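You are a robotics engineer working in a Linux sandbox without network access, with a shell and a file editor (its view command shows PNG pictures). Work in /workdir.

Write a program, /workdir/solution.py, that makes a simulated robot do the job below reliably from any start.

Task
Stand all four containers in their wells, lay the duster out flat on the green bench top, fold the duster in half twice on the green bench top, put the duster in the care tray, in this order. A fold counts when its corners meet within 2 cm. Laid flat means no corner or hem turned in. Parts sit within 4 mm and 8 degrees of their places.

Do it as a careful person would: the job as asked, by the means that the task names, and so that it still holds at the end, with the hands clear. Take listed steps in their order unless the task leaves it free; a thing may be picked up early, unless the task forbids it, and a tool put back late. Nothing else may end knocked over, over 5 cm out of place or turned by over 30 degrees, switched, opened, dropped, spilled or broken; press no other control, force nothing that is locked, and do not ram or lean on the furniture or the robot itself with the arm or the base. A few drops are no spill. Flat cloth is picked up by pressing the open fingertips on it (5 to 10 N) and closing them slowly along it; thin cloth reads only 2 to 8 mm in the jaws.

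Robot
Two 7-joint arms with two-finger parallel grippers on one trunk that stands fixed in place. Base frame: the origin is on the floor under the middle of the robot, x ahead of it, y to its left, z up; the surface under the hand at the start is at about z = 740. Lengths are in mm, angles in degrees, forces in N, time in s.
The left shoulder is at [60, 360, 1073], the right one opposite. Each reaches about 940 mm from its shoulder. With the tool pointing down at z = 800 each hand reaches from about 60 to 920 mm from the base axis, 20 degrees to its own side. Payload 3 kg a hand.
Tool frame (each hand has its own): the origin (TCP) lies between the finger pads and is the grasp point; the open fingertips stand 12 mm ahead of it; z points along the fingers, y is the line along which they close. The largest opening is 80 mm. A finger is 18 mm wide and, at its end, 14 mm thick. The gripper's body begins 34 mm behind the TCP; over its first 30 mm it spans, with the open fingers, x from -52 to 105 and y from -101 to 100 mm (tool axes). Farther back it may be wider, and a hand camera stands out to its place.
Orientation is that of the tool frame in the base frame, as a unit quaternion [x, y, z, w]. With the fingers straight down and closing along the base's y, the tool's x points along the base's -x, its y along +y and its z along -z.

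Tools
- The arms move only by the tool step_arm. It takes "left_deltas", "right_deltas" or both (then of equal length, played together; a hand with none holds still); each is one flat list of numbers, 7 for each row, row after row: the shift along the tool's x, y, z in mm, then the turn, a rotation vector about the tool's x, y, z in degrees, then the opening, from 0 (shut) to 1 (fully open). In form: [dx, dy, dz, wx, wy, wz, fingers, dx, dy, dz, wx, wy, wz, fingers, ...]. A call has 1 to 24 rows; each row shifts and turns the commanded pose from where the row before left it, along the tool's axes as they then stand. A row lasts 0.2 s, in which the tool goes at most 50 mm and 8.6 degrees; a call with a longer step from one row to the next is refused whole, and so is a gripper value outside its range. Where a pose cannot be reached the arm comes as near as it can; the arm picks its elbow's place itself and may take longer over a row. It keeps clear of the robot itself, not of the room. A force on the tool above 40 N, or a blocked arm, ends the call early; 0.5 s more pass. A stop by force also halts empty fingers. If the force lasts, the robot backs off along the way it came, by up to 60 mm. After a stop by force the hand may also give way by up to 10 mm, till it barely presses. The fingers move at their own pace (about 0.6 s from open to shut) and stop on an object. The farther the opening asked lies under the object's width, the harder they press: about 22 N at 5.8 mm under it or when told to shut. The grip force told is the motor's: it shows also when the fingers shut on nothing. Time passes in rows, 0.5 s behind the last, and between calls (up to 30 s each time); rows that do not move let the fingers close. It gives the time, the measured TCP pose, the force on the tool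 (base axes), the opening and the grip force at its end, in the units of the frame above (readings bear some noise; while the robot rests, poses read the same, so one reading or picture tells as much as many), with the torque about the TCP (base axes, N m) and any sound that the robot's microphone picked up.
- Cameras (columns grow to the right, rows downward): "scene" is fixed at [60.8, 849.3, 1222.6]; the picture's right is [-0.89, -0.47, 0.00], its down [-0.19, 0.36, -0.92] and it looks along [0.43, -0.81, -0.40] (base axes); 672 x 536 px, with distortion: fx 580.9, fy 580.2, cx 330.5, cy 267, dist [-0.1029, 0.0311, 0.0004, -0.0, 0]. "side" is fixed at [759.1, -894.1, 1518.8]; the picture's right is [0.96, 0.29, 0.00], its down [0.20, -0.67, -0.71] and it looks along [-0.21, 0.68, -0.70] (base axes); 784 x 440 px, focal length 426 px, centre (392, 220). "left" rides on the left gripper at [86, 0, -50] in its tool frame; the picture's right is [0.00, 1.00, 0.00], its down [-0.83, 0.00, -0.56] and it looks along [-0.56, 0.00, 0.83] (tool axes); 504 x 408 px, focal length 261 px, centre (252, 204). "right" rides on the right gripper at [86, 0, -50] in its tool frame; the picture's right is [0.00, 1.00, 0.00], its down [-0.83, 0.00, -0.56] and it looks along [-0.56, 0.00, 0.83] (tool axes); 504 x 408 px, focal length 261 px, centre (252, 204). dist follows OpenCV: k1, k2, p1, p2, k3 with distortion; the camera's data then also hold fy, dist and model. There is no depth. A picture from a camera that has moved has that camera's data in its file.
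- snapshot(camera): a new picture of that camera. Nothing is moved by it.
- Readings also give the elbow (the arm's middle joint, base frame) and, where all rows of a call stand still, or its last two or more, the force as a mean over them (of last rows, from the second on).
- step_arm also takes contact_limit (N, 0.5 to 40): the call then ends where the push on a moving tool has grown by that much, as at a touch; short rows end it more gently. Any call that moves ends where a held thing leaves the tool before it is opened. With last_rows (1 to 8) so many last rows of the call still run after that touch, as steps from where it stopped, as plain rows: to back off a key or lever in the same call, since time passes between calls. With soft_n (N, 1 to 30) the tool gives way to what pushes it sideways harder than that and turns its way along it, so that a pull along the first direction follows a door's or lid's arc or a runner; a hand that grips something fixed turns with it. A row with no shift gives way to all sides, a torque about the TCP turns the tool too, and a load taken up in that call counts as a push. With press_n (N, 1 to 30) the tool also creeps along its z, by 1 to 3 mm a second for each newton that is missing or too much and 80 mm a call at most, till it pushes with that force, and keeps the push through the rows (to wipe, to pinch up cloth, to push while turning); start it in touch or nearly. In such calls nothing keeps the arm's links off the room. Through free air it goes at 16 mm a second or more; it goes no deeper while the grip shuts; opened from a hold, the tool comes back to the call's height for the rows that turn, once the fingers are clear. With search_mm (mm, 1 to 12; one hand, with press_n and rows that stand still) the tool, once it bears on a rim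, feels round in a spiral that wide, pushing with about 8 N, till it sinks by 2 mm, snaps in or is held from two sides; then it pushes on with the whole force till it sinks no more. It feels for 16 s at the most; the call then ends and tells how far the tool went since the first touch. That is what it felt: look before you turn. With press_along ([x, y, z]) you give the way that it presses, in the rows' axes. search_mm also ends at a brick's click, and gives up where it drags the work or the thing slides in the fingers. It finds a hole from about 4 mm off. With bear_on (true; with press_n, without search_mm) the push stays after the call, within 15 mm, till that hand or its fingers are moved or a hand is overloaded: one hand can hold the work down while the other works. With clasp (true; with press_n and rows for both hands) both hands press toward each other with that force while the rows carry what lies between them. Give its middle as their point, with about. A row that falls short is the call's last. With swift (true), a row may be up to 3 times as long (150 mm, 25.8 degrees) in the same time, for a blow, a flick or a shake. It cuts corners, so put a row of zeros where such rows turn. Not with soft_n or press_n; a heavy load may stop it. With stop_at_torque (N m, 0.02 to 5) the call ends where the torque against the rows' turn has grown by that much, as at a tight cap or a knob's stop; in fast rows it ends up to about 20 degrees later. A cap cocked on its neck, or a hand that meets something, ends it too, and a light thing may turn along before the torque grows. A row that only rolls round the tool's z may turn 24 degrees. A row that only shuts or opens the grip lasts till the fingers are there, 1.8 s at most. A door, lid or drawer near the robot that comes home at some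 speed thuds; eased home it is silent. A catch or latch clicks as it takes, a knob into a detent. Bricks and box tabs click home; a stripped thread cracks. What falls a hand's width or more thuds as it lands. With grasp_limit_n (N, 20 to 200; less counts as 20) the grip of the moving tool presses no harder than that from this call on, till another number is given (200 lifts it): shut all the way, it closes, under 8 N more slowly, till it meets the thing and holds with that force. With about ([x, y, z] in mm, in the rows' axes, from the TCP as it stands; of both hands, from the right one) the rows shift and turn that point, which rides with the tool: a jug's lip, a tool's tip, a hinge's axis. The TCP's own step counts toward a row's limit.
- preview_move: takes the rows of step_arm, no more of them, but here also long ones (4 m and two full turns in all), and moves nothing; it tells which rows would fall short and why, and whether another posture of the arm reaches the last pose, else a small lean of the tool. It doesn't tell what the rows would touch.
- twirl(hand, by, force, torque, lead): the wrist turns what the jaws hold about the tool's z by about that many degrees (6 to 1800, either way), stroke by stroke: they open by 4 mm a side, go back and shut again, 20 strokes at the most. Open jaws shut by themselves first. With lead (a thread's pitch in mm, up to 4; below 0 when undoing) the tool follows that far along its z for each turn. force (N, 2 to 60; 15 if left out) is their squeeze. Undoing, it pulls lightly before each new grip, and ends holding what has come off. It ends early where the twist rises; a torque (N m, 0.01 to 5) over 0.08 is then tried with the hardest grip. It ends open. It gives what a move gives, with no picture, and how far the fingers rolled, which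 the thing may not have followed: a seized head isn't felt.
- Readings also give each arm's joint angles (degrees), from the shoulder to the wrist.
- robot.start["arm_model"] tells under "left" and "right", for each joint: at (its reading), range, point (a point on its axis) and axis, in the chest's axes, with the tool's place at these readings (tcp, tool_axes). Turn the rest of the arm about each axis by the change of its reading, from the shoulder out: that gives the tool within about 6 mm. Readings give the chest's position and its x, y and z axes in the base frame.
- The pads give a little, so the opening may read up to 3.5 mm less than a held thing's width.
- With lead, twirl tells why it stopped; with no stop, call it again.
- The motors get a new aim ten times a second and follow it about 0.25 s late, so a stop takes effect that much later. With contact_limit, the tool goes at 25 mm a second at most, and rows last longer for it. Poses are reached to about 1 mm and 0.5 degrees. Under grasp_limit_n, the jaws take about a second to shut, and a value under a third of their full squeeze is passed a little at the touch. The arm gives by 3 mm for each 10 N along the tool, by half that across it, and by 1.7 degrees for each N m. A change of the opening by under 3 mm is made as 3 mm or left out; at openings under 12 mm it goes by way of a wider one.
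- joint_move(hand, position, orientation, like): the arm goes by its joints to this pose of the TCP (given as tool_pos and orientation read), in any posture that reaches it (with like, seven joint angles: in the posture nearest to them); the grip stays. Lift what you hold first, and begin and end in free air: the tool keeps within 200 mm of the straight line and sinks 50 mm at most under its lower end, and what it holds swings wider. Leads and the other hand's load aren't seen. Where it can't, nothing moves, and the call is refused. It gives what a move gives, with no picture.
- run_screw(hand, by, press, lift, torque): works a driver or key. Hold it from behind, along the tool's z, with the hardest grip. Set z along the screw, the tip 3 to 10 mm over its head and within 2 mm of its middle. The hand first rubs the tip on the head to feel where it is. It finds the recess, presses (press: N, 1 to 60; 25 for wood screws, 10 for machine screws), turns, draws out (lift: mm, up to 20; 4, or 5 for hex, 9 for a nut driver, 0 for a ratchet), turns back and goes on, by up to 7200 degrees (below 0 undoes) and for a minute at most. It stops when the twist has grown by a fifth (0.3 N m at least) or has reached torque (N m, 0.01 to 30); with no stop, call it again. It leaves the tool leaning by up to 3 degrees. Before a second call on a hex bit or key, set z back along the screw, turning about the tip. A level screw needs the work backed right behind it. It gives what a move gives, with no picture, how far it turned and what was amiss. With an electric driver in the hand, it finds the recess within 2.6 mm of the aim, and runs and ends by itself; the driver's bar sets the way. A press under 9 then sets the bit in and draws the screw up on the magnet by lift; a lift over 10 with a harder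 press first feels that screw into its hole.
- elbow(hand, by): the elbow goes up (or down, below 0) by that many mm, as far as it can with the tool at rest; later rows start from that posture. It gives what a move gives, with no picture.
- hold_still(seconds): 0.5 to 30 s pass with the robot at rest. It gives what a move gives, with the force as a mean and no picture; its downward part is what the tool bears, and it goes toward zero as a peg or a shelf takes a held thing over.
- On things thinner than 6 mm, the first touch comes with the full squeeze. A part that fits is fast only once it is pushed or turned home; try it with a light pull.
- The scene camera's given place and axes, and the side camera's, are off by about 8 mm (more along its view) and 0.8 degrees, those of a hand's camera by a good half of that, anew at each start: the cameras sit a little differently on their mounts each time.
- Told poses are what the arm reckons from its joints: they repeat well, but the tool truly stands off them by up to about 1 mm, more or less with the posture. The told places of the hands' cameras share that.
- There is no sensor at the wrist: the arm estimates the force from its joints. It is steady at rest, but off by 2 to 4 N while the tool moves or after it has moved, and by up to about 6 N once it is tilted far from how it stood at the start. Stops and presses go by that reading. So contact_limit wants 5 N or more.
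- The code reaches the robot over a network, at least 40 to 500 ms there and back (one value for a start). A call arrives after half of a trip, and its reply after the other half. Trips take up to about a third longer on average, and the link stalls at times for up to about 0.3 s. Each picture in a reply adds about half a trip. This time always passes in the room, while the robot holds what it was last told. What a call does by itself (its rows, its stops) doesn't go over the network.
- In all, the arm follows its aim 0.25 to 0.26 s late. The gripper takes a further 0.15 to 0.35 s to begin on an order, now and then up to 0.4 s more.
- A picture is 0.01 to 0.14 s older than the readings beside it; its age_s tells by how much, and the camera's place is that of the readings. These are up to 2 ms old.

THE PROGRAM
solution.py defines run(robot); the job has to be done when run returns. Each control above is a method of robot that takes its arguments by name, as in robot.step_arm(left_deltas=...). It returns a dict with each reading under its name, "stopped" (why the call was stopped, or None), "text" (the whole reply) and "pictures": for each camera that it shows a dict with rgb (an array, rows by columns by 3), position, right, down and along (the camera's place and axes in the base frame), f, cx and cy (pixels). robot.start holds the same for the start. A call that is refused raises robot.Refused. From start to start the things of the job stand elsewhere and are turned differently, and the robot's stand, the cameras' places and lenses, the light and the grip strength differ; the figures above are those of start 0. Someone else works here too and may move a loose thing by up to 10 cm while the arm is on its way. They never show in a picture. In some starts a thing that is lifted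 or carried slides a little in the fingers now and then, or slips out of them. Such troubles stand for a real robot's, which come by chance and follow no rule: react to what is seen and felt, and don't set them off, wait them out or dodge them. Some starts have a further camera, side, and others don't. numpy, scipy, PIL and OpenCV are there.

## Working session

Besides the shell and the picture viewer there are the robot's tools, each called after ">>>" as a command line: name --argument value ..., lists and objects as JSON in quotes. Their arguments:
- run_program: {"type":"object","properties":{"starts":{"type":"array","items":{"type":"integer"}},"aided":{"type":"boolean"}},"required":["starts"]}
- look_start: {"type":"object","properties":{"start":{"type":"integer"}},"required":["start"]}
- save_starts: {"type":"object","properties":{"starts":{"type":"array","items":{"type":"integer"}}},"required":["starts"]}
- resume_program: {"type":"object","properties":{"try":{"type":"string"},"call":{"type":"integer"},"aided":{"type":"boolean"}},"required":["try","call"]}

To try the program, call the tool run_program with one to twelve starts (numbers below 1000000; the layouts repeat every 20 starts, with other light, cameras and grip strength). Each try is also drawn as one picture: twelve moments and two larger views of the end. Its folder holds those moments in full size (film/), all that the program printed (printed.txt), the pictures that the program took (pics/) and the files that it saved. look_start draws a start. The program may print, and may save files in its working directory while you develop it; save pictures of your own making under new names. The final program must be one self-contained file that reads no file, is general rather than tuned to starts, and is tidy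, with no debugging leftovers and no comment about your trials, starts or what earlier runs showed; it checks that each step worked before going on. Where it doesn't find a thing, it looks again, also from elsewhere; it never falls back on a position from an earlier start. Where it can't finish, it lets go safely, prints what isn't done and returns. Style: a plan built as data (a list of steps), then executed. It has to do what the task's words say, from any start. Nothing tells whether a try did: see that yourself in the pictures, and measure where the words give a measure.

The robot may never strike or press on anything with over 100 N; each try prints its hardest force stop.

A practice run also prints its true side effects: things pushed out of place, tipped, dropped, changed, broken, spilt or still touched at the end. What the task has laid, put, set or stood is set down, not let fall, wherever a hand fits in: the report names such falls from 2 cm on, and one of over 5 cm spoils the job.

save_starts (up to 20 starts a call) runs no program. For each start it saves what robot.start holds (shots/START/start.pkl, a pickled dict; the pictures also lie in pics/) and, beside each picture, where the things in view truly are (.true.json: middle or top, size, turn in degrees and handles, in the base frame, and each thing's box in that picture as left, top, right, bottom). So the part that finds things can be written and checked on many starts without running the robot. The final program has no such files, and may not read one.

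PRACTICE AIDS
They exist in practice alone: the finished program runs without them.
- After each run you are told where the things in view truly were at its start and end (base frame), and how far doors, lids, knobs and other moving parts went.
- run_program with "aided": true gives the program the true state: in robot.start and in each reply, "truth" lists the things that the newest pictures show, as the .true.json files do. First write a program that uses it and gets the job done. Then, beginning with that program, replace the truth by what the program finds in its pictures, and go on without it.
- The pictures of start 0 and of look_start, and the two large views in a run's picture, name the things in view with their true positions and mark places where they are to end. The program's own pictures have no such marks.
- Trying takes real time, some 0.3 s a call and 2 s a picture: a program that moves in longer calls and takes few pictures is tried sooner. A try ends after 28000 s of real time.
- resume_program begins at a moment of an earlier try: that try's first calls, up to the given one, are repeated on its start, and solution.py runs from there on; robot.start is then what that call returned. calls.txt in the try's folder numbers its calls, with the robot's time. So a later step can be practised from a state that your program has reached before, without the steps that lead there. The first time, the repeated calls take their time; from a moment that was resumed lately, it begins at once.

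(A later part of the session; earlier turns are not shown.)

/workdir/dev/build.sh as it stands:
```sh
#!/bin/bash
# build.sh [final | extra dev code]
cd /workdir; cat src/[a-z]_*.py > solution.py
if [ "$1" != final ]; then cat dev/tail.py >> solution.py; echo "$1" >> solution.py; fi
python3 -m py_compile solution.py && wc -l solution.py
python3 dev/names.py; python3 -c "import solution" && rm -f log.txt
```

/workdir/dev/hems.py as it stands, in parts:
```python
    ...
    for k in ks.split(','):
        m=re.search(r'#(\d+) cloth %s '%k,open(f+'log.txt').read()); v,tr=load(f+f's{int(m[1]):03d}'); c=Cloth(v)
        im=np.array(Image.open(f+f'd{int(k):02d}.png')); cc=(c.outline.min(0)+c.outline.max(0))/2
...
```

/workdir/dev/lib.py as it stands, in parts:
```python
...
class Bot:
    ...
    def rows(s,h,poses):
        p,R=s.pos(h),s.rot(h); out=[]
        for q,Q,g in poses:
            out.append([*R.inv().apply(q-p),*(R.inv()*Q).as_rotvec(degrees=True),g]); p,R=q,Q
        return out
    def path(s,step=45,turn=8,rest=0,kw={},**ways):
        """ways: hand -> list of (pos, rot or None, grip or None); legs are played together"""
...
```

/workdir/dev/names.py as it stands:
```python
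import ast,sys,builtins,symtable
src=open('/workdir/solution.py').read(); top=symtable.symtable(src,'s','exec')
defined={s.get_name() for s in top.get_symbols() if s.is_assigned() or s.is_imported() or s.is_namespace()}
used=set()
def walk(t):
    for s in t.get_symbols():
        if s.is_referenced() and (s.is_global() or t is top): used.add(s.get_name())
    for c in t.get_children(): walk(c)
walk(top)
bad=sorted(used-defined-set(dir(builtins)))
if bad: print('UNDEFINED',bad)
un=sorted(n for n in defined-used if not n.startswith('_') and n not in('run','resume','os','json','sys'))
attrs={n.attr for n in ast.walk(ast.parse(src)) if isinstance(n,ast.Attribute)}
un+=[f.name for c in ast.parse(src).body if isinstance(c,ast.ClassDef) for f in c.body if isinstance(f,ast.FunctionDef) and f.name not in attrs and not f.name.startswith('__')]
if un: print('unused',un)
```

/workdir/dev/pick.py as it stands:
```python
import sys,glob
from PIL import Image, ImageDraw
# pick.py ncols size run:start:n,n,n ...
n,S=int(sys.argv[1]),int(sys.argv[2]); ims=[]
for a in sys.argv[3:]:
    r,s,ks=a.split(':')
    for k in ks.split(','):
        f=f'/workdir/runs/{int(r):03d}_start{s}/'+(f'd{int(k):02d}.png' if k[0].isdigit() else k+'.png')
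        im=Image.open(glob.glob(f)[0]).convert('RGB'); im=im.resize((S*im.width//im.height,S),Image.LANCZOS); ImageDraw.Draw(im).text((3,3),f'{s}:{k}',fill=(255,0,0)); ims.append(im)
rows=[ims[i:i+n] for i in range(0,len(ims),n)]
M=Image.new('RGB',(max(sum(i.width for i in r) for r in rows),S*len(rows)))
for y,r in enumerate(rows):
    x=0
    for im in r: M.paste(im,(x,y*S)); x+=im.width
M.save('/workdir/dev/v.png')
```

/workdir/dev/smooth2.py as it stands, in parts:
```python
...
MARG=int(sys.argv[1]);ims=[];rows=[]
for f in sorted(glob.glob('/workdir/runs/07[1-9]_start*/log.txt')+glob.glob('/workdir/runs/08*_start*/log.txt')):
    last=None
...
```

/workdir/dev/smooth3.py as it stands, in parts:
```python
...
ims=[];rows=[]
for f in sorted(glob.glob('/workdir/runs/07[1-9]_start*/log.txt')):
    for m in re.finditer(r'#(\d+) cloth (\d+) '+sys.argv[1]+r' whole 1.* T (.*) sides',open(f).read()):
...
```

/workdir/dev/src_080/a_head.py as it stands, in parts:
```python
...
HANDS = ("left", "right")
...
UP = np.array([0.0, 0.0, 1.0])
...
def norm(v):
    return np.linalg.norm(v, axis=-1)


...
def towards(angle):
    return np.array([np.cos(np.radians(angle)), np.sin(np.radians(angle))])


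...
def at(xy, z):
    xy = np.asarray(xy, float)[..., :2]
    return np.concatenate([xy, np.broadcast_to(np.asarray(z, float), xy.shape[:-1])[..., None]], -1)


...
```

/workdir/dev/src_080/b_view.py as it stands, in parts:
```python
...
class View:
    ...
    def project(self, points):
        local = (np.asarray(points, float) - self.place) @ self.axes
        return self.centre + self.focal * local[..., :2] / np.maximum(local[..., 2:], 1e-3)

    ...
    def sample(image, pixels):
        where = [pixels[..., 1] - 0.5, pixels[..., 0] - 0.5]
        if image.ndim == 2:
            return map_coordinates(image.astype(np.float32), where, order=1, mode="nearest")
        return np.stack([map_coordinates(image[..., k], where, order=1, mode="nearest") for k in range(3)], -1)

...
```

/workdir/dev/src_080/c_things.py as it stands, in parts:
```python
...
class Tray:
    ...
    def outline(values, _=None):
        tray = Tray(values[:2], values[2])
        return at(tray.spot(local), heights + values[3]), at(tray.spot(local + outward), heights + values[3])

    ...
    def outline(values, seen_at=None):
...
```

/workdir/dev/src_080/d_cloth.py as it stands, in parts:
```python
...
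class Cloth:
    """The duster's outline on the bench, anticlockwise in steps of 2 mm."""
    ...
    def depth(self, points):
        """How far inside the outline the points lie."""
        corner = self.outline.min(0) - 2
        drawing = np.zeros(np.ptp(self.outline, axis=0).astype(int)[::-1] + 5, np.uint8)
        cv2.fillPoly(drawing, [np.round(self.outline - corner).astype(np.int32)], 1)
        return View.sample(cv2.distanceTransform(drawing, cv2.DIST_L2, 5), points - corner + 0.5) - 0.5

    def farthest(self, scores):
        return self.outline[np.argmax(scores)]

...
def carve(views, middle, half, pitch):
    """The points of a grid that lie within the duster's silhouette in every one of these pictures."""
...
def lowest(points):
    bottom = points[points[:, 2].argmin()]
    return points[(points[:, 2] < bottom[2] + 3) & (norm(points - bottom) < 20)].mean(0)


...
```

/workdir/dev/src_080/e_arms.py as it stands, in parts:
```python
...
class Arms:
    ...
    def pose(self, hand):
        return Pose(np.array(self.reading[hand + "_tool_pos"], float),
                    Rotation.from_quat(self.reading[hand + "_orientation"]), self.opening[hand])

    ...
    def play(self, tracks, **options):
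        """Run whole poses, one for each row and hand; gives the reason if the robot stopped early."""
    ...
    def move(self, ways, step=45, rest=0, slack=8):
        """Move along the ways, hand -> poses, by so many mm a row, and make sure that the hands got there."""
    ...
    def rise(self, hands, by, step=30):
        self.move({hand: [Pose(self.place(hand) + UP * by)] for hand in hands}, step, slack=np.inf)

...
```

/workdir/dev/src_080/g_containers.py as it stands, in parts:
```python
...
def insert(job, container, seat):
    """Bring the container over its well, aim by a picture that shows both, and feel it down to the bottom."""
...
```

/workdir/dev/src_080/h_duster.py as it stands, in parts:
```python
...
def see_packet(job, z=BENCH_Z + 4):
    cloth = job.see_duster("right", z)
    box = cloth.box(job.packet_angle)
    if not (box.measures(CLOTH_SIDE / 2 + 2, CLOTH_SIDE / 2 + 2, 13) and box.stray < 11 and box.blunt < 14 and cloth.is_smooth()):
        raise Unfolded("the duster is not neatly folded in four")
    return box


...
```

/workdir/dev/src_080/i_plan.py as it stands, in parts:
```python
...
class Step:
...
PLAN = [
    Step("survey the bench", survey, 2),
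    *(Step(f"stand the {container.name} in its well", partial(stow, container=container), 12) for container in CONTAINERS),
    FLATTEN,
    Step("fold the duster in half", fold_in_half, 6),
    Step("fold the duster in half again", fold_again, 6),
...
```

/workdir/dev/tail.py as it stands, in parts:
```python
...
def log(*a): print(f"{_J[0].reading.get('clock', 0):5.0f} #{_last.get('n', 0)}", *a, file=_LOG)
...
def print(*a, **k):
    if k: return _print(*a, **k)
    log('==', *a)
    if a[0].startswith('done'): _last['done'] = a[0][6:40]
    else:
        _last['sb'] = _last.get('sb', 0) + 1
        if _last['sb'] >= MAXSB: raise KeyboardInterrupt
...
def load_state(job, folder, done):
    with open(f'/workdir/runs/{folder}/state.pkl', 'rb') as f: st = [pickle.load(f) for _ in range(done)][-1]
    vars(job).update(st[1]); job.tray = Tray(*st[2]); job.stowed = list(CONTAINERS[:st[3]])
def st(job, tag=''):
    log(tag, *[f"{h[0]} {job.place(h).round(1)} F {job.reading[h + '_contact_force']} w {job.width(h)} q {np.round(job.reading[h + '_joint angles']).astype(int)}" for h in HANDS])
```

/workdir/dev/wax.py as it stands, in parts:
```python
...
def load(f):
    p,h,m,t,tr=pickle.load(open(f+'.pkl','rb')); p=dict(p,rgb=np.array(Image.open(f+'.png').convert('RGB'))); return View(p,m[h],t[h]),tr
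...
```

```bash
cd /workdir; grep -c "passed its limit" runs/07[1-8]_start*/log.txt | grep -v ":0"; grep -h "passed its limit" runs/07[1-8]_start*/log.txt | cut -c1-60,130-220 | head -20; cat > dev/x1.py <<'E'
def _x(job):
    load_state(job, '080_start31', 5); job.opening = {h: 64 for h in HANDS}; st(job)
    home = {h: job.pose(h) for h in HANDS}
    for force in (8, 6):
      for n in (2, 3, 4, 5, 7, 12):
        r = job.play({h: [job.pose(h)] * n for h in HANDS}, press_n=force); st(job, f'{force} n{n} {(r or "")[:40]}')
        job.rise(HANDS, 10); job.move({h: [home[h]] for h in HANDS}, rest=2); st(job, '   home')
    for h in HANDS:
        r = job.play({h: [job.pose(h)] * 12}, press_n=8); st(job, f'single {h} {(r or "")[:40]}')
        job.rise(HANDS, 10); job.move({h: [home[h]] for h in HANDS}, rest=2)
    log(job.reading['text'][:1500])
PLAN[:] = [Step('x', _x, 1)]
E
dev/build.sh "$(cat dev/x1.py)"
```

```text
runs/071_start2/log.txt:1
runs/072_start11/log.txt:1
runs/074_start11/log.txt:10
runs/074_start12/log.txt:6
runs/074_start6/log.txt:3
runs/078_start5/log.txt:1
  128 #65   STOP stopped in row 3 (right hand): the force on 400.6  520.4 1060.9] [ 747.4 -489.3  816.7]
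  464 #238   STOP stopped in row 10 (left hand): the force o[489.  112.3 752.4] [ 398.2 -520.4 1059.6]
  284 #161   STOP stopped in row 6 (left hand): the force on[ 686.1  170.5 1065.1] [ 569.6   -0.  1350.3]
  284 #161 == setback in 'lay the duster flat': stopped in r readings are from after the stop); the commanded pose is now the measured one
  357 #192   STOP stopped in row 6 (left hand): the force on[ 677.   171.2 1109. ] [ 569.9    0.7 1351.1]
  357 #192 == setback in 'lay the duster flat': stopped in r readings are from after the stop); the commanded pose is now the measured one
  411 #211   STOP stopped in row 6 (right hand): the force o[ 571.1   -1.1 1350.4] [ 684.4 -171.1 1210.4]
  411 #211 == setback in 'lay the duster flat': stopped in re readings are from after the stop); the commanded pose is now the measured one
  509 #247   STOP stopped in row 6 (right hand): the force o[ 571.8   -2.  1350.3] [ 687.2 -170.  1238.6]
  509 #247 == setback in 'lay the duster flat': stopped in re readings are from after the stop); the commanded pose is now the measured one
  560 #266   STOP stopped in row 5 (right hand): the force o[ 570.2    1.9 1350.3] [ 690.6 -169.8 1230.3]
  560 #266 == setback in 'lay the duster flat': stopped in re readings are from after the stop); the commanded pose is now the measured one
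  314 #182   STOP stopped in row 6 (left hand): the force on[ 735.   170.7 1055.5] [ 569.3    0.6 1350.2]
  314 #182 == setback in 'lay the duster flat': stopped in r readings are from after the stop); the commanded pose is now the measured one
  465 #253   STOP stopped in row 6 (right hand): the force o[ 572.6   -2.3 1350. ] [ 738.  -173.3 1188.5]
  465 #253 == setback in 'lay the duster flat': stopped in re readings are from after the stop); the commanded pose is now the measured one
  596 #307   STOP stopped in row 6 (left hand): the force on[ 738.3  170.9 1072.1] [ 570.7    0.8 1349.9]
  596 #307 == setback in 'lay the duster flat': stopped in r readings are from after the stop); the commanded pose is now the measured one
  324 #194   STOP stopped in row 6 (left hand): the force on[ 729.8  172.  1090.6] [ 570.8   -0.7 1348.9]
  324 #194 == setback in 'lay the duster flat': stopped in re readings are from after the stop); the commanded pose is now the measured one
1943 solution.py
```

>>> resume_program --try "080_start31" --call 204 --aided true

```text
start 31: the program ran to its end; ended at 416 s after 42 calls; force stops 9, the hardest at 40 N; side effects: none; picture: runs/082_start31/film.png
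truly, at the start (base frame, mm): light oil bottle middle [458.0, 221.0, 790.0], turned 30.0 degrees; metal polish pot middle [669.0, 98.0, 766.0], turned 154.0 degrees; grease tub middle [362.0, 103.0, 770.0], turned 163.0 degrees; wax stick middle [516.0, 335.0, 771.0], turned 111.0 degrees; duster middle [474.0, -82.0, 761.0], its own corners [[478.0, -98.0, 741.0], [426.0, 14.0, 745.0], [416.0, -124.0, 751.0], [545.0, -225.0, 741.0]], 27% lying open; green bench top top [510.0, -85.0, 740.0], turned 90.0 degrees; care tray top [404.0, -400.0, 748.0], turned 90.0 degrees; light switch rocker middle [784.0, 200.0, 1193.0], turned to 7.0 degrees (shut -7.0, open 7.0); care tray middle [435.0, -400.0, 754.0], turned -90.0 degrees
truly, at the end (base frame, mm): light oil bottle middle [551.0, -314.0, 798.0], turned 90.0 degrees; metal polish pot middle [550.0, -376.0, 774.0], turned -116.0 degrees; grease tub middle [551.0, -439.0, 778.0], turned -137.0 degrees; wax stick middle [551.0, -491.0, 779.0], turned -145.0 degrees; duster middle [372.0, -20.0, 742.0], its own corners [[496.0, -201.0, 741.0], [536.0, 108.0, 741.0], [237.0, 155.0, 741.0], [239.0, -154.0, 741.0]], 91% lying open; green bench top top [510.0, -85.0, 740.0], turned 90.0 degrees; care tray top [404.0, -400.0, 748.0], turned 90.0 degrees; care tray middle [435.0, -400.0, 754.0], turned -90.0 degrees
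truly, parts that move: light switch rocker turns from -7 (shut) to 7 (open) degrees: 7 at the start, 7 to 7 on the way, 7 at the end; door lever turns from 0 (shut) to 40 (open) degrees: -0 at the start, -0 to -0 on the way, -0 at the end
last done: x; setbacks 0; end 416s real 441s cpu 1
```

```bash
cd /workdir; grep -v STOP runs/082_start31/log.txt | cut -c1-250 | head -32
```

```text
  367 #0  l [295.1 140.6 759.5] F [-0.4, 3.0, -0.9] w 64.0 q [ 43  16   0 166  -1  -3 -49] r [ 282.3 -135.9  760.3] F [1.7, -3.0, 3.0] w 63.8 q [ 49  16   4 166  30  -2 -65]
  368 #1 8 n2  l [295.2 140.1 754.1] F [0.7, 3.3, 5.0] w 64.0 q [ 43  18   0 166  -1  -4 -49] r [ 282.5 -135.8  757.4] F [2.3, -1.1, 2.3] w 63.8 q [ 48  17   5 166  30  -3 -65]
  370 #3    home l [295.9 140.  759.8] F [-0.5, 1.7, 0.0] w 64.0 q [ 43  16   0 166  -1  -3 -49] r [ 282.1 -135.4  760.8] F [-1.3, -1.8, 0.5] w 63.8 q [ 50  16   4 166  30  -2 -65]
  371 #4 8 n3  l [296.3 139.8 753.9] F [-0.8, 1.9, 9.8] w 64.0 q [ 42  18   0 166  -1  -4 -49] r [ 281.8 -135.4  754.3] F [-0.1, -2.3, 0.3] w 63.8 q [ 48  18   6 165  30  -3 -65]
  373 #6    home l [294.7 140.7 759.7] F [0.5, 2.1, -1.5] w 64.0 q [ 43  16   0 166  -1  -3 -49] r [ 282.3 -135.6  760.3] F [-0.3, -3.1, -0.2] w 63.8 q [ 49  16   4 166  30  -2 -64]
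  375 #7 8 n4 stopped in row 4 (left hand): the force  l [296.1 139.5 754.3] F [0.1, 2.3, -1.2] w 64.0 q [ 42  18   1 166  -1  -4 -49] r [ 282.3 -135.8  754.9] F [0.9, -2.2, 0.7] w 63.8 q [ 47  18   6 165  30  -3 -65]
  377 #9    home l [295.3 140.8 759.8] F [-0.3, 2.4, -0.7] w 64.0 q [ 42  16   1 166  -2  -3 -49] r [ 282.3 -135.6  760.5] F [1.0, -1.3, -0.1] w 63.8 q [ 49  16   4 166  30  -2 -64]
  378 #10 8 n5 stopped in row 5 (right hand): the force l [296.2 140.  754. ] F [-1.0, 3.7, -0.6] w 64.0 q [ 42  18   1 166  -2  -4 -49] r [ 282.2 -134.8  754.8] F [1.3, -2.1, 2.1] w 63.8 q [ 47  18   6 165  30  -4 -65]
  381 #12    home l [295.1 140.2 759.4] F [0.0, 1.4, -1.9] w 64.0 q [ 42  16   1 166  -2  -3 -49] r [ 282.2 -136.3  760.7] F [1.0, -2.2, 0.1] w 63.8 q [ 49  16   4 166  30  -2 -64]
  382 #13 8 n7 stopped in row 5 (left hand): the force  l [296.2 139.5 754.2] F [-0.7, 1.4, -0.8] w 64.0 q [ 42  18   1 166  -2  -4 -49] r [ 281.9 -136.1  754.7] F [2.4, -1.1, 0.4] w 63.8 q [ 47  18   6 166  30  -4 -64]
  384 #15    home l [295.  140.4 759.6] F [-0.3, 3.2, -1.4] w 64.0 q [ 42  16   1 166  -2  -3 -49] r [ 282.1 -135.3  760.7] F [1.0, -1.2, 1.9] w 63.8 q [ 49  16   4 166  30  -2 -64]
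  386 #16 8 n12 stopped in row 5 (left hand): the force  l [296.2 139.4 753.9] F [-1.3, 3.3, 3.6] w 64.0 q [ 42  18   1 166  -2  -4 -49] r [ 282.1 -135.8  756.3] F [1.2, 0.2, 0.7] w 63.8 q [ 48  17   5 166  30  -3 -64]
  388 #18    home l [295.8 140.2 759.3] F [0.1, 1.2, -1.4] w 64.0 q [ 42  16   1 166  -2  -3 -49] r [ 282.2 -135.3  760.5] F [0.9, -2.5, 0.0] w 63.8 q [ 49  16   4 166  29  -2 -64]
  389 #19 6 n2  l [295.6 140.3 755. ] F [0.0, 0.9, -1.2] w 64.0 q [ 42  18   0 166  -2  -4 -49] r [ 282.1 -135.6  756.6] F [1.6, -2.0, 1.4] w 63.8 q [ 48  17   5 166  29  -3 -64]
  391 #21    home l [295.5 140.8 759. ] F [-0.4, 1.6, -2.0] w 64.0 q [ 44  16  -1 166  -2  -2 -48] r [ 282.9 -135.5  760.1] F [0.0, -2.1, 0.6] w 63.8 q [ 49  16   4 166  29  -2 -64]
  392 #22 6 n3  l [296.  140.1 754.9] F [1.7, 1.2, 0.6] w 64.0 q [ 43  18  -1 166  -2  -3 -48] r [ 282.7 -135.5  756.2] F [-0.7, -1.7, 3.3] w 63.8 q [ 48  17   5 166  29  -3 -64]
  394 #24    home l [295.3 140.5 759.5] F [1.2, 2.6, -0.3] w 64.0 q [ 42  16   0 166  -2  -3 -48] r [ 282.1 -136.1  760.7] F [0.3, -3.6, 1.9] w 63.8 q [ 48  16   5 166  29  -2 -64]
  395 #25 6 n4  l [296.1 140.1 754.4] F [2.9, 2.2, 1.0] w 64.0 q [ 42  18   0 166  -2  -4 -48] r [ 282.2 -136.   757.7] F [0.3, -3.0, 0.6] w 63.8 q [ 47  17   6 166  29  -3 -64]
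  397 #27    home l [295.2 140.5 759.6] F [0.5, 1.5, 0.0] w 64.0 q [ 44  16  -1 166  -2  -2 -48] r [ 281.7 -135.5  761. ] F [-0.8, -1.6, 0.9] w 63.8 q [ 51  16   2 166  28  -1 -63]
  399 #28 6 n5 stopped in row 5 (left hand): the force  l [295.9 139.7 755.1] F [-0.4, 2.3, 0.0] w 64.0 q [ 43  17  -1 166  -2  -3 -48] r [ 281.9 -135.7  755. ] F [2.7, -1.5, -0.2] w 63.8 q [ 49  17   4 165  29  -3 -63]
  401 #30    home l [295.  140.  759.8] F [0.2, 1.8, -2.3] w 64.0 q [ 42  16   0 166  -3  -3 -48] r [ 281.7 -135.5  760.3] F [1.2, 0.7, 1.0] w 63.8 q [ 49  16   4 166  29  -2 -63]
  403 #31 6 n7 stopped in row 6 (left hand): the force  l [296.2 139.4 754.3] F [0.1, 2.3, -1.6] w 64.0 q [ 42  18   0 166  -3  -3 -48] r [ 281.8 -135.7  756. ] F [3.4, 0.9, 1.9] w 63.8 q [ 48  17   5 166  29  -3 -63]
  405 #33    home l [295.8 140.6 759.2] F [-0.3, 2.2, -2.7] w 64.0 q [ 42  16   0 166  -3  -3 -48] r [ 281.9 -135.3  759.8] F [0.3, 0.3, 0.8] w 63.8 q [ 49  16   4 166  28  -2 -63]
  406 #34 6 n12 stopped in row 5 (left hand): the force  l [296.8 139.8 755.2] F [-1.5, 2.6, -0.3] w 64.0 q [ 41  17   0 166  -3  -3 -48] r [ 282.1 -135.1  755.9] F [0.8, -1.7, 0.4] w 63.8 q [ 48  17   5 166  28  -3 -63]
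  408 #36    home l [295.5 140.2 760.1] F [-1.0, 1.8, -2.3] w 64.0 q [ 42  16   0 166  -3  -2 -48] r [ 282.6 -135.3  760.5] F [0.0, -0.3, -0.8] w 63.8 q [ 49  16   4 166  28  -2 -63]
  410 #37 single left stopped in row 5 (left hand): the force  l [296.3 139.3 754.9] F [1.4, -0.1, 1.2] w 64.0 q [ 41  18   1 166  -3  -3 -48] r [ 282.7 -135.5  760.5] F [2.0, -0.5, -1.2] w 63.8 q [ 49  16   4 166  28  -2 -63]
  414 #40 single right stopped in row 6 (right hand): the force l [296.3 140.1 759.5] F [1.1, 3.0, -0.9] w 64.0 q [ 42  16   0 166  -3  -2 -48] r [ 282.1 -136.   755.2] F [-0.4, -1.8, 2.0] w 63.8 q [ 47  17   6 166  28  -3 -63]
  416 #42 clock: 415.6
left_tool_pos: [295.8, 140.1, 759.7]
left_orientation: [0.724, 0.69, -0.002, 0.002]
left_contact_force: [-0.6, 2.4, -1.1]
left_mean force: [-0.52, 2.24, -1.2]
```

```bash
cd /workdir; grep -n "#30[0-6] " runs/080_start38/log.txt | cut -c1-260; grep -n "#2[12][0-9] " runs/080_start35/log.txt | cut -c1-260; grep -n "#5[345][0-9] " runs/080_start24/log.txt | cut -c1-260; ls runs/080_start24/s5[34]*.png; python3 dev/pick.py 4 330 80:38:s304,s305,14,15 80:24:$(ls runs/080_start24/s5[34]*.png | tail -4 | xargs -n1 basename | sed 's/.png//' | paste -sd,)
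```

```text
116:  651 #302   scooped [3.4, 2.9]
117:  655 #304 cloth 14 fold_again whole 0 area 0.30 L [192.  162.3] W [ 73.1 222.3] ang -1.3 stray 65.9 blunt 27.8 hems 0 near [140.9 134.1] T (487,73,73) (487,73,76) (583,85,1) (561,101,2) sides [  3. 122.  27. 106.] max 122 open 0.28 top 93
118:  655 #305 cloth 15 fold_again whole 0 area 0.26 L [202.9 175.1] W [207.9  83.3] ang -6.7 stray 57.3 blunt 10.9 hems 0 near [113.3 141.3] T (487,73,73) (486,73,76) (583,85,1) (561,101,2) sides [  3. 123.  27. 106.] max 123 open 0.28 top 93
119:  655 #305 == setback in 'fold the duster in half again': the duster's far end does not lie straight
106:  422 #211   air left False 79.9 [[-15,-77,197],[-45,-106,48],[22,-61,-100],[2,-150,-27]] q [  -6   12   -2  120   85   96 -133]
107:  429 #217 hang right L 334 tip [  61.9   48.7 -334.3] wid [[82, 222], [82, 224], [82, 218]] [[22,33,-47],[-9,3,-196],[58,48,-344],[39,-40,-271]]
108:  437 #220   air left True 2.0 [[-15,-45,197],[-42,-73,48],[23,-42,-101],[0,-120,-27]] q [   2   12    8  120   95   82 -133]
109:  441 #221 == setback in 'lay the duster flat': the right hand fell short of [ 570. -175. 1150.]
110:  456 #226    joint_move right [-4.0, -31.6, -19.9, 149.6, -11.7, 61.0, -75.1] [ 400.5 -519.8 1059.6]
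111:  462 #229 cloth 2 flatten whole 1 area 0.36 L [159.9 110.3] W [383.7 248.4] ang 17.0 stray 45.8 blunt 29.1 hems 0 near [248.7 164.8] T (510,-96,15) (548,11,1) (487,214,1) (621,83,2) sides [114. 212. 187. 211.] max 311 open 0.38 top 38
189: 1054 #532   sil yaw 70 [45, 48, 57] [[-17,-19,14],[-16,-5,-252],[57,4,-377],[2,-8,-237]]
190: 1057 #534   sil yaw 42 [57, 54, 51] [[-24,-8,14],[-19,4,-254],[56,-26,-378],[-5,-8,-239]]
191: 1059 #536   sil yaw 14 [57, 51, 87] [[-24,5,14],[-14,13,-255],[36,-47,-379],[-7,-3,-240]]
192: 1062 #538   sil yaw -14 [45, 63, 105] [[-19,14,14],[-7,18,-256],[8,-61,-379],[-8,2,-240]]
193: 1064 #540   sil yaw -42 [30, 60, 93] [[-10,22,14],[2,21,-257],[-22,-53,-380],[-4,6,-241]]
194: 1076 #547 == setback in 'lay the duster flat': the hanging duster is not in sight
195: 1095 #554    joint_move right [-3.9, -31.7, -20.0, 149.5, -11.8, 61.1, -75.2] [ 400.5 -519.9 1060.4]
196: 1099 #556 cloth 13 flatten whole 1 area 0.27 L [ 83.8 115.3] W [334.3 294.4] ang 8.0 stray 22.6 blunt 29.4 hems 0 near [209.5 123.7] T (514,222,1) (559,48,40) (601,-53,1) (585,55,40) sides [184. 116. 116. 186.] max 288 open 0.28 top 61
197: 1099 #556 pinch {'left': ([570.0, 221.0], -137)}
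runs/080_start24/s532.png
runs/080_start24/s534.png
runs/080_start24/s536.png
runs/080_start24/s538.png
runs/080_start24/s540.png
runs/080_start24/s543.png
runs/080_start24/s545.png
runs/080_start24/s547.png
```

View /workdir/dev/v.png

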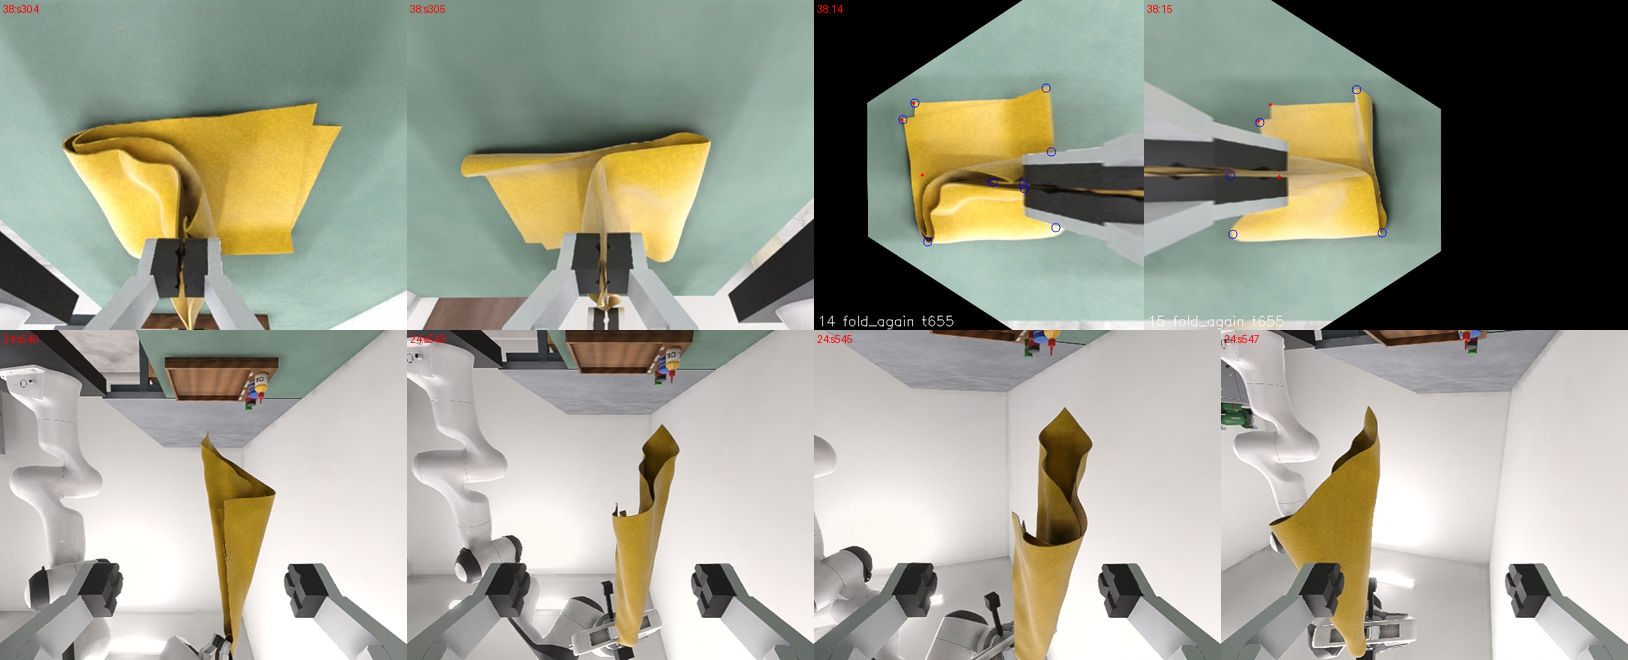

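```bash
cd /workdir; python3 - <<'E'
import glob,re
for f in sorted(glob.glob('runs/0[6-8]*_start*/log.txt')):
    t=open(f).read().split('\n')
    for i,l in enumerate(t):
        if 'STOP' in l and 'left the tool' in l and 'stand the' in t[i+1]:
            h=re.search(r'row (\d+) \((\w+)',l); ps=re.findall(r'\[(.*?)\]',l); p=ps[0 if h[2]=='left' else 1]
            c=re.search(r'stand the (\w+)',t[i+1])[1]
            nx=next((x for x in t[i+2:] if 'sight '+c in x),'')
            print(f[5:-8],c,h[1],h[2],' '.join(p.split()),'->',nx.split(' T ')[-1][-34:])
E
cat > dev/smooth4.py <<'E'
import sys; sys.path.insert(0,'/workdir/dev')
from wax import *
ims=[];rows=[]
for f in sorted(glob.glob('/workdir/runs/07[1-9]_start*/log.txt')+glob.glob('/workdir/runs/08*_start*/log.txt')):
    for m in list(re.finditer(r'#(\d+) cloth (\d+) fold_again .* T (.*) sides',open(f).read()))[::2]:
        v,tr=load(f[:-7]+f's{int(m[1]):03d}'); c=Cloth(v,743)
        C=np.array(eval('['+m[3].replace(') (','),(')+']')); lo=C[np.argsort(C[:,2])[:2]]; x0=C[np.argmax(C[:,2]),0]
        corner=c.farthest(c.outline@[1,1]-1000*(c.outline[:,0]<x0+30))
        grid=corner+[-60,-90]+np.stack(np.meshgrid(np.arange(70),np.arange(100)),-1)
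        shade=np.log(v.sample(v.rgb,v.project(at(grid,743))).sum(-1)); inner=(c.depth(grid)>11)&(grid[...,0]>corner[0]-45)&(grid[...,1]>corner[1]-75)
        d=(cv2.GaussianBlur(shade,(0,0),1.)-cv2.GaussianBlur(shade,(0,0),2.5))*inner; best=0
        for a in range(0,180,15):
            k=np.zeros((21,21),np.float32); u=towards(a)*10; cv2.line(k,tuple(np.round(10+u).astype(int)),tuple(np.round(10-u).astype(int)),1)
            best=np.maximum(best,abs(cv2.filter2D(d,-1,k/k.sum())))
        tag=f[15:-8].replace('_start',':')+':'+m[2]; rows.append((best.max()*1000,(lo[0]-lo[1]).tolist(),tag))
        im=cv2.resize(v.sample(v.rgb,v.project(at(grid,743))).clip(0,255).astype(np.uint8),(140,200)); cv2.putText(im,f'{best.max()*1000:.0f} {norm(lo[0]-lo[1]):.0f}',(2,14),0,.5,0); ims.append(im)
for r in sorted(rows)[-8:]: print('%.1f'%r[0],*r[1:])
print(len(rows), sorted(round(norm(np.array(r[1]))) for r in rows))
ims=[im for r,im in sorted(zip(rows,ims),key=lambda t:-t[0][0])][:24]
Image.fromarray(np.vstack([np.hstack(ims[i:i+12]) for i in range(0,24,12)])).save('/workdir/dev/v.png')
E
python3 dev/smooth4.py
```

```text
063_start0 wax 4 left 618.7 288.8 875.3 -> [635.0, 316.0, 752.0] 90
063_start1 oil 5 right 850.6 -31.8 907.7 -> [902.0, -72.0, 757.0] 90
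063_start2 oil 5 left 724.8 92.2 909.4 -> [723.0, 94.0, 790.0] 
063_start2 oil 5 left 723.4 92.8 919.3 -> [749.0, 32.0, 757.0] 90
063_start2 oil 4 left 742.3 47.4 852.9 -> [789.0, 57.0, 757.0] 90
063_start4 oil 7 right 661.7 -176. 931. -> bottle none [584.0, -160.0, 757.0]
063_start8 wax 5 right 528.7 -39.6 898.9 -> [574.0, -19.0, 752.0] 90
063_start8 polish 5 right 508.1 229.9 900. -> [540.0, 236.0, 766.0] 
066_start1 oil 5 right 849.5 -31.9 924.1 -> [799.0, 7.0, 757.0] 90
066_start19 wax 4 right 542. 40.6 869.7 -> [538.0, 43.0, 771.0] 
066_start19 oil 5 right 709.1 -12.8 929.4 -> [714.0, -18.0, 790.0] 
066_start19 oil 5 right 713.2 -16.5 930. -> [775.0, 1.0, 757.0] 90
066_start2 oil 4 right 550.4 101.8 906.7 -> [551.0, 102.0, 790.0] 
066_start4 oil 5 left 765.5 29.8 929. -> [758.0, -38.0, 757.0] 90
066_start4 oil 4 right 500.3 102.1 905.2 -> [563.0, 100.0, 757.0] 90
066_start8 wax 5 left 721. 166.7 882.4 -> [699.0, 196.0, 752.0] 90
071_start0 wax 11 right 671.7 -339.8 906.2 ->  stick none [602.0, -288.0, 760.0]
071_start0 wax 4 right 601.9 -288. 846.7 ->  stick none [610.0, -287.0, 760.0]
071_start0 wax 4 right 548.8 74.1 852.6 -> [546.0, 80.0, 752.0] 90
071_start0 wax 10 right 661.7 -309. 902.9 ->  stick none [643.0, -290.0, 760.0]
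071_start1 wax 8 left 549.8 -20.6 891.1 -> [581.0, -65.0, 752.0] 90
071_start4 polish 4 right 607.7 -67. 899.9 -> [560.0, -22.0, 766.0] 
073_start14 wax 4 right 596.8 140.3 875.3 -> [596.0, 137.0, 771.0] 
073_start14 oil 4 right 540.8 99. 918.8 -> [540.0, 103.0, 790.0] 
074_start14 polish 12 right 688. -289.1 901. -> [664.0, -153.0, 763.0] 89
078_start0 polish 5 left 643.3 213.7 899.8 -> [644.0, 211.0, 766.0] 
078_start12 oil 4 right 459.6 60.3 904.9 -> [460.0, 63.0, 790.0] 
078_start12 oil 4 right 458.4 63.5 905.8 -> [457.0, 64.0, 790.0] 
078_start14 wax 12 right 673. -277.2 905.4 ->  stick none [607.0, -209.0, 752.0]
078_start18 polish 7 left 459.4 60.1 888.9 -> [450.0, 48.0, 766.0] 
080_start22 polish 2 left 680.1 204.8 898.9 -> [749.0, 301.0, 766.0] 
080_start23 wax 5 right 626. 0.3 903.3 -> [580.0, -18.0, 754.0] 85
080_start24 polish 5 right 559.7 41.5 900.3 -> [543.0, 69.0, 766.0] 
080_start24 oil 5 right 561.2 40.9 922.9 -> [568.0, 106.0, 757.0] 90
080_start24 oil 13 left 560.4 53.1 946.3 -> [545.0, 50.0, 790.0] 
080_start25 polish 5 right 524. 106.7 878.1 -> [526.0, 100.0, 766.0] 
080_start37 polish 5 left 586.6 291.2 890. -> [568.0, 315.0, 766.0] 
080_start37 polish 11 left 440.6 112. 899.2 -> [436.0, 160.0, 766.0] 
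9.8 [-1, 1, -1] 78:0:12
10.5 [3, -1, 0] 78:6:9
10.8 [-2, -3, -2] 80:31:14
12.4 [-1, -3, -2] 78:14:9
14.1 [22, -16, -1] 80:38:14
15.0 [4, -2, -2] 80:38:29
17.0 [18, -8, -5] 71:7:21
31.3 [6, 2, -4] 80:33:11
31 [2, 2, 2, 3, 3, 3, 3, 3, 4, 4, 4, 4, 4, 4, 4, 5, 5, 5, 5, 6, 6, 6, 7, 7, 7, 8, 8, 11, 16, 20, 27]
```

View /workdir/dev/v.png

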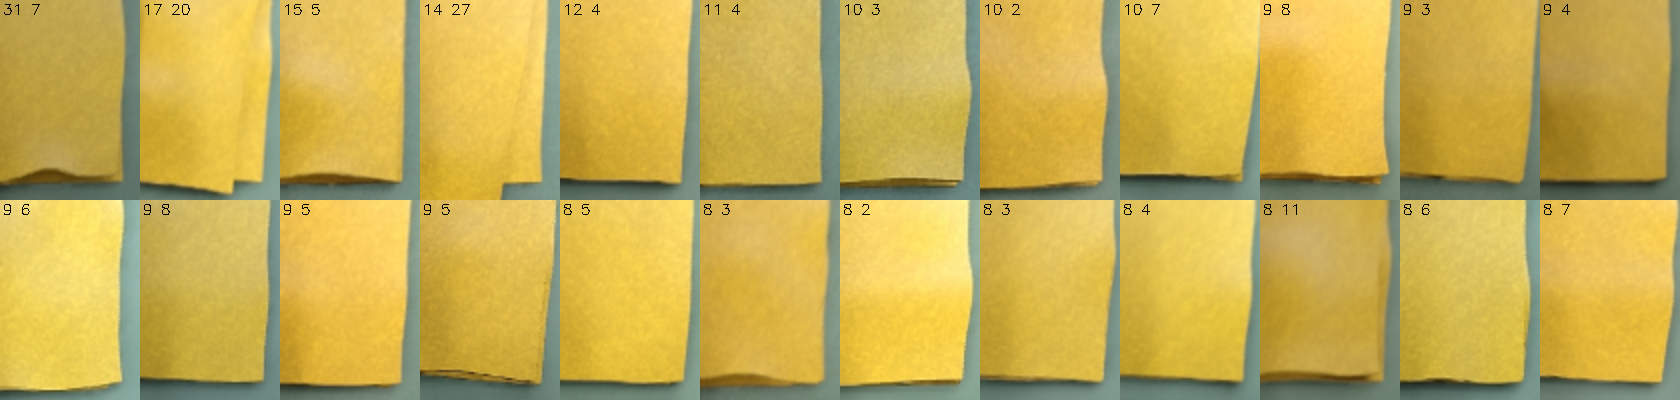

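```bash
cd /workdir; cat > dev/notch.py <<'E'
import sys; sys.path.insert(0,'/workdir/dev')
from wax import *
rows=[]
for f in sorted(glob.glob('/workdir/runs/07[1-9]_start*/log.txt')+glob.glob('/workdir/runs/08*_start*/log.txt')+glob.glob('/workdir/runs/09*_start*/log.txt')):
    for m in list(re.finditer(r'#(\d+) cloth (\d+) fold_again .* T (.*) sides',open(f).read()))[::2]:
        v,tr=load(f[:-7]+f's{int(m[1]):03d}'); c=Cloth(v,743)
        C=np.array(eval('['+m[3].replace(') (','),(')+']')); lo=C[np.argsort(C[:,2])[:2]]; x0=C[np.argmax(C[:,2]),0]
        corner=c.farthest(c.outline@[1,1]-1000*(c.outline[:,0]<x0+30))
        near=c.outline[norm(c.outline-corner)<45]
        hull=cv2.convexHull(near.astype(np.float32)); notch=max(cv2.pointPolygonTest(hull,p.tolist(),True) for p in near)
        rows.append((notch,(lo[0]-lo[1]).tolist(),f[15:-8].replace('_start',':')+':'+m[2]))
for r in sorted(rows)[-8:]: print('%.1f'%r[0],*r[1:])
print([r for r in rows if norm(np.array(r[1]))>9])
E
python3 dev/notch.py; python3 - <<'E'
import re,glob,numpy as np
for run in ('071','074','078','080'):
    out=[]
    for f in sorted(glob.glob(f'/workdir/runs/{run}_start*/log.txt')):
        t=open(f).read()
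        for m in re.finditer(r'fold_again .* T (.*) sides.*\n(?:.*joint_move.*\n)*.*see_packet.* T (.*) sides',t):
            A,B=[np.array(eval('['+m[k].replace(') (','),(')+']')) for k in (1,2)]
            o=np.argsort(A[:,2]); d=B[o[2:]].mean(0)-B[o[:2]].mean(0); e=B[o[:2]].mean(0)-A[o[:2]].mean(0)
            out.append(f'({d[0]:.0f},{d[1]:.0f}|{e[0]:.0f})')
    print(run,' '.join(out))
E
```

```text
1.7 [-1, -3, -2] 78:14:9
1.7 [-1, -1, -2] 78:7:9
1.8 [4, 2, -5] 78:4:16
1.8 [-2, -2, -3] 78:18:8
2.2 [-2, -5, -2] 74:3:10
2.9 [4, -2, -15] 71:4:23
3.1 [18, -8, -5] 71:7:21
8.7 [22, -16, -1] 80:38:14
[(2.857839383130648, [4, -2, -15], '71:4:23'), (0.674134060800826, [8, -1, -8], '71:5:23'), (3.0725093504086534, [18, -8, -5], '71:7:21'), (8.66961384081291, [22, -16, -1], '80:38:14')]
071 (6,-2|0) (-2,-2|8) (-1,-2|-4)
074 (4,-4|-6) (-7,-7|1)
078 (-4,-2|-0) (2,-6|-3) (-2,-5|6) (-2,-4|4) (0,-3|2) (2,-5|0) (-2,-4|5) (-22,-13|-6) (-51,-12|3) (-2,5|4) (-8,-2|-1) (1,-4|-10) (0,-5|4)
080 (9,-4|0) (4,-2|4) (6,-6|5) (4,-6|1) (4,-6|-5) (-2,-4|-6) (2,-0|8) (13,-4|-5) (3,-5|-10) (2,-6|-4) (-2,-1|-2)
```

```bash
cd /workdir; cat > /tmp/t.py <<'E'
import sys; sys.path.insert(0,'/workdir/dev')
from wax import *
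V=[load(f'/workdir/runs/080_start24/s{n}')[0] for n in (543,545,547)]
top=np.array([570,0,1350.]); rough=lowest(carve(V[:1],top-UP*260,(150,0,230),3)); print(rough)
print([t['own_corners'] for n in (543,545,547) for t in load(f'/workdir/runs/080_start24/s{n}')[1] if t['name']=='duster'])
for vs in ([0],[1],[2],[0,1],[0,2],[1,2]):
    try: p=carve([V[i] for i in vs],rough+UP*20,(90,120,80),2); print(vs,len(p),lowest(p))
    except Setback as e: print(vs,e)
Image.fromarray(np.hstack([(v.rgb*(0.4+0.6*v.masks['yellow'][...,None])).astype(np.uint8)+(v.masks['yellow'][...,None]*np.array([0,0,120])).astype(np.uint8) for v in V])).save('/workdir/dev/v.png')
E
python3 /tmp/t.py
```

```text
[622.5   0.  971. ]
[[[556.0, -17.0, 1365.0], [548.0, 0.0, 1093.0], [619.0, -2.0, 968.0], [565.0, -3.0, 1107.0]], [[556.0, -17.0, 1365.0], [549.0, 0.0, 1093.0], [613.0, -3.0, 968.0], [565.0, -2.0, 1107.0]], [[556.0, -17.0, 1365.0], [549.0, -2.0, 1093.0], [617.0, -2.0, 968.0], [566.0, -3.0, 1107.0]]]
[0] 149748 [ 649.93636364 -111.47272727  964.2       ]
[1] 1102 [ 532.5          96.85714286 1054.28571429]
[2] 137383 [ 558.85555556 -114.22222222  962.37777778]
[0, 1] the hanging duster is not in sight
[0, 2] 39370 [6.22500000e+02 8.37209302e-01 9.72395349e+02]
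[1, 2] the hanging duster is not in sight
```

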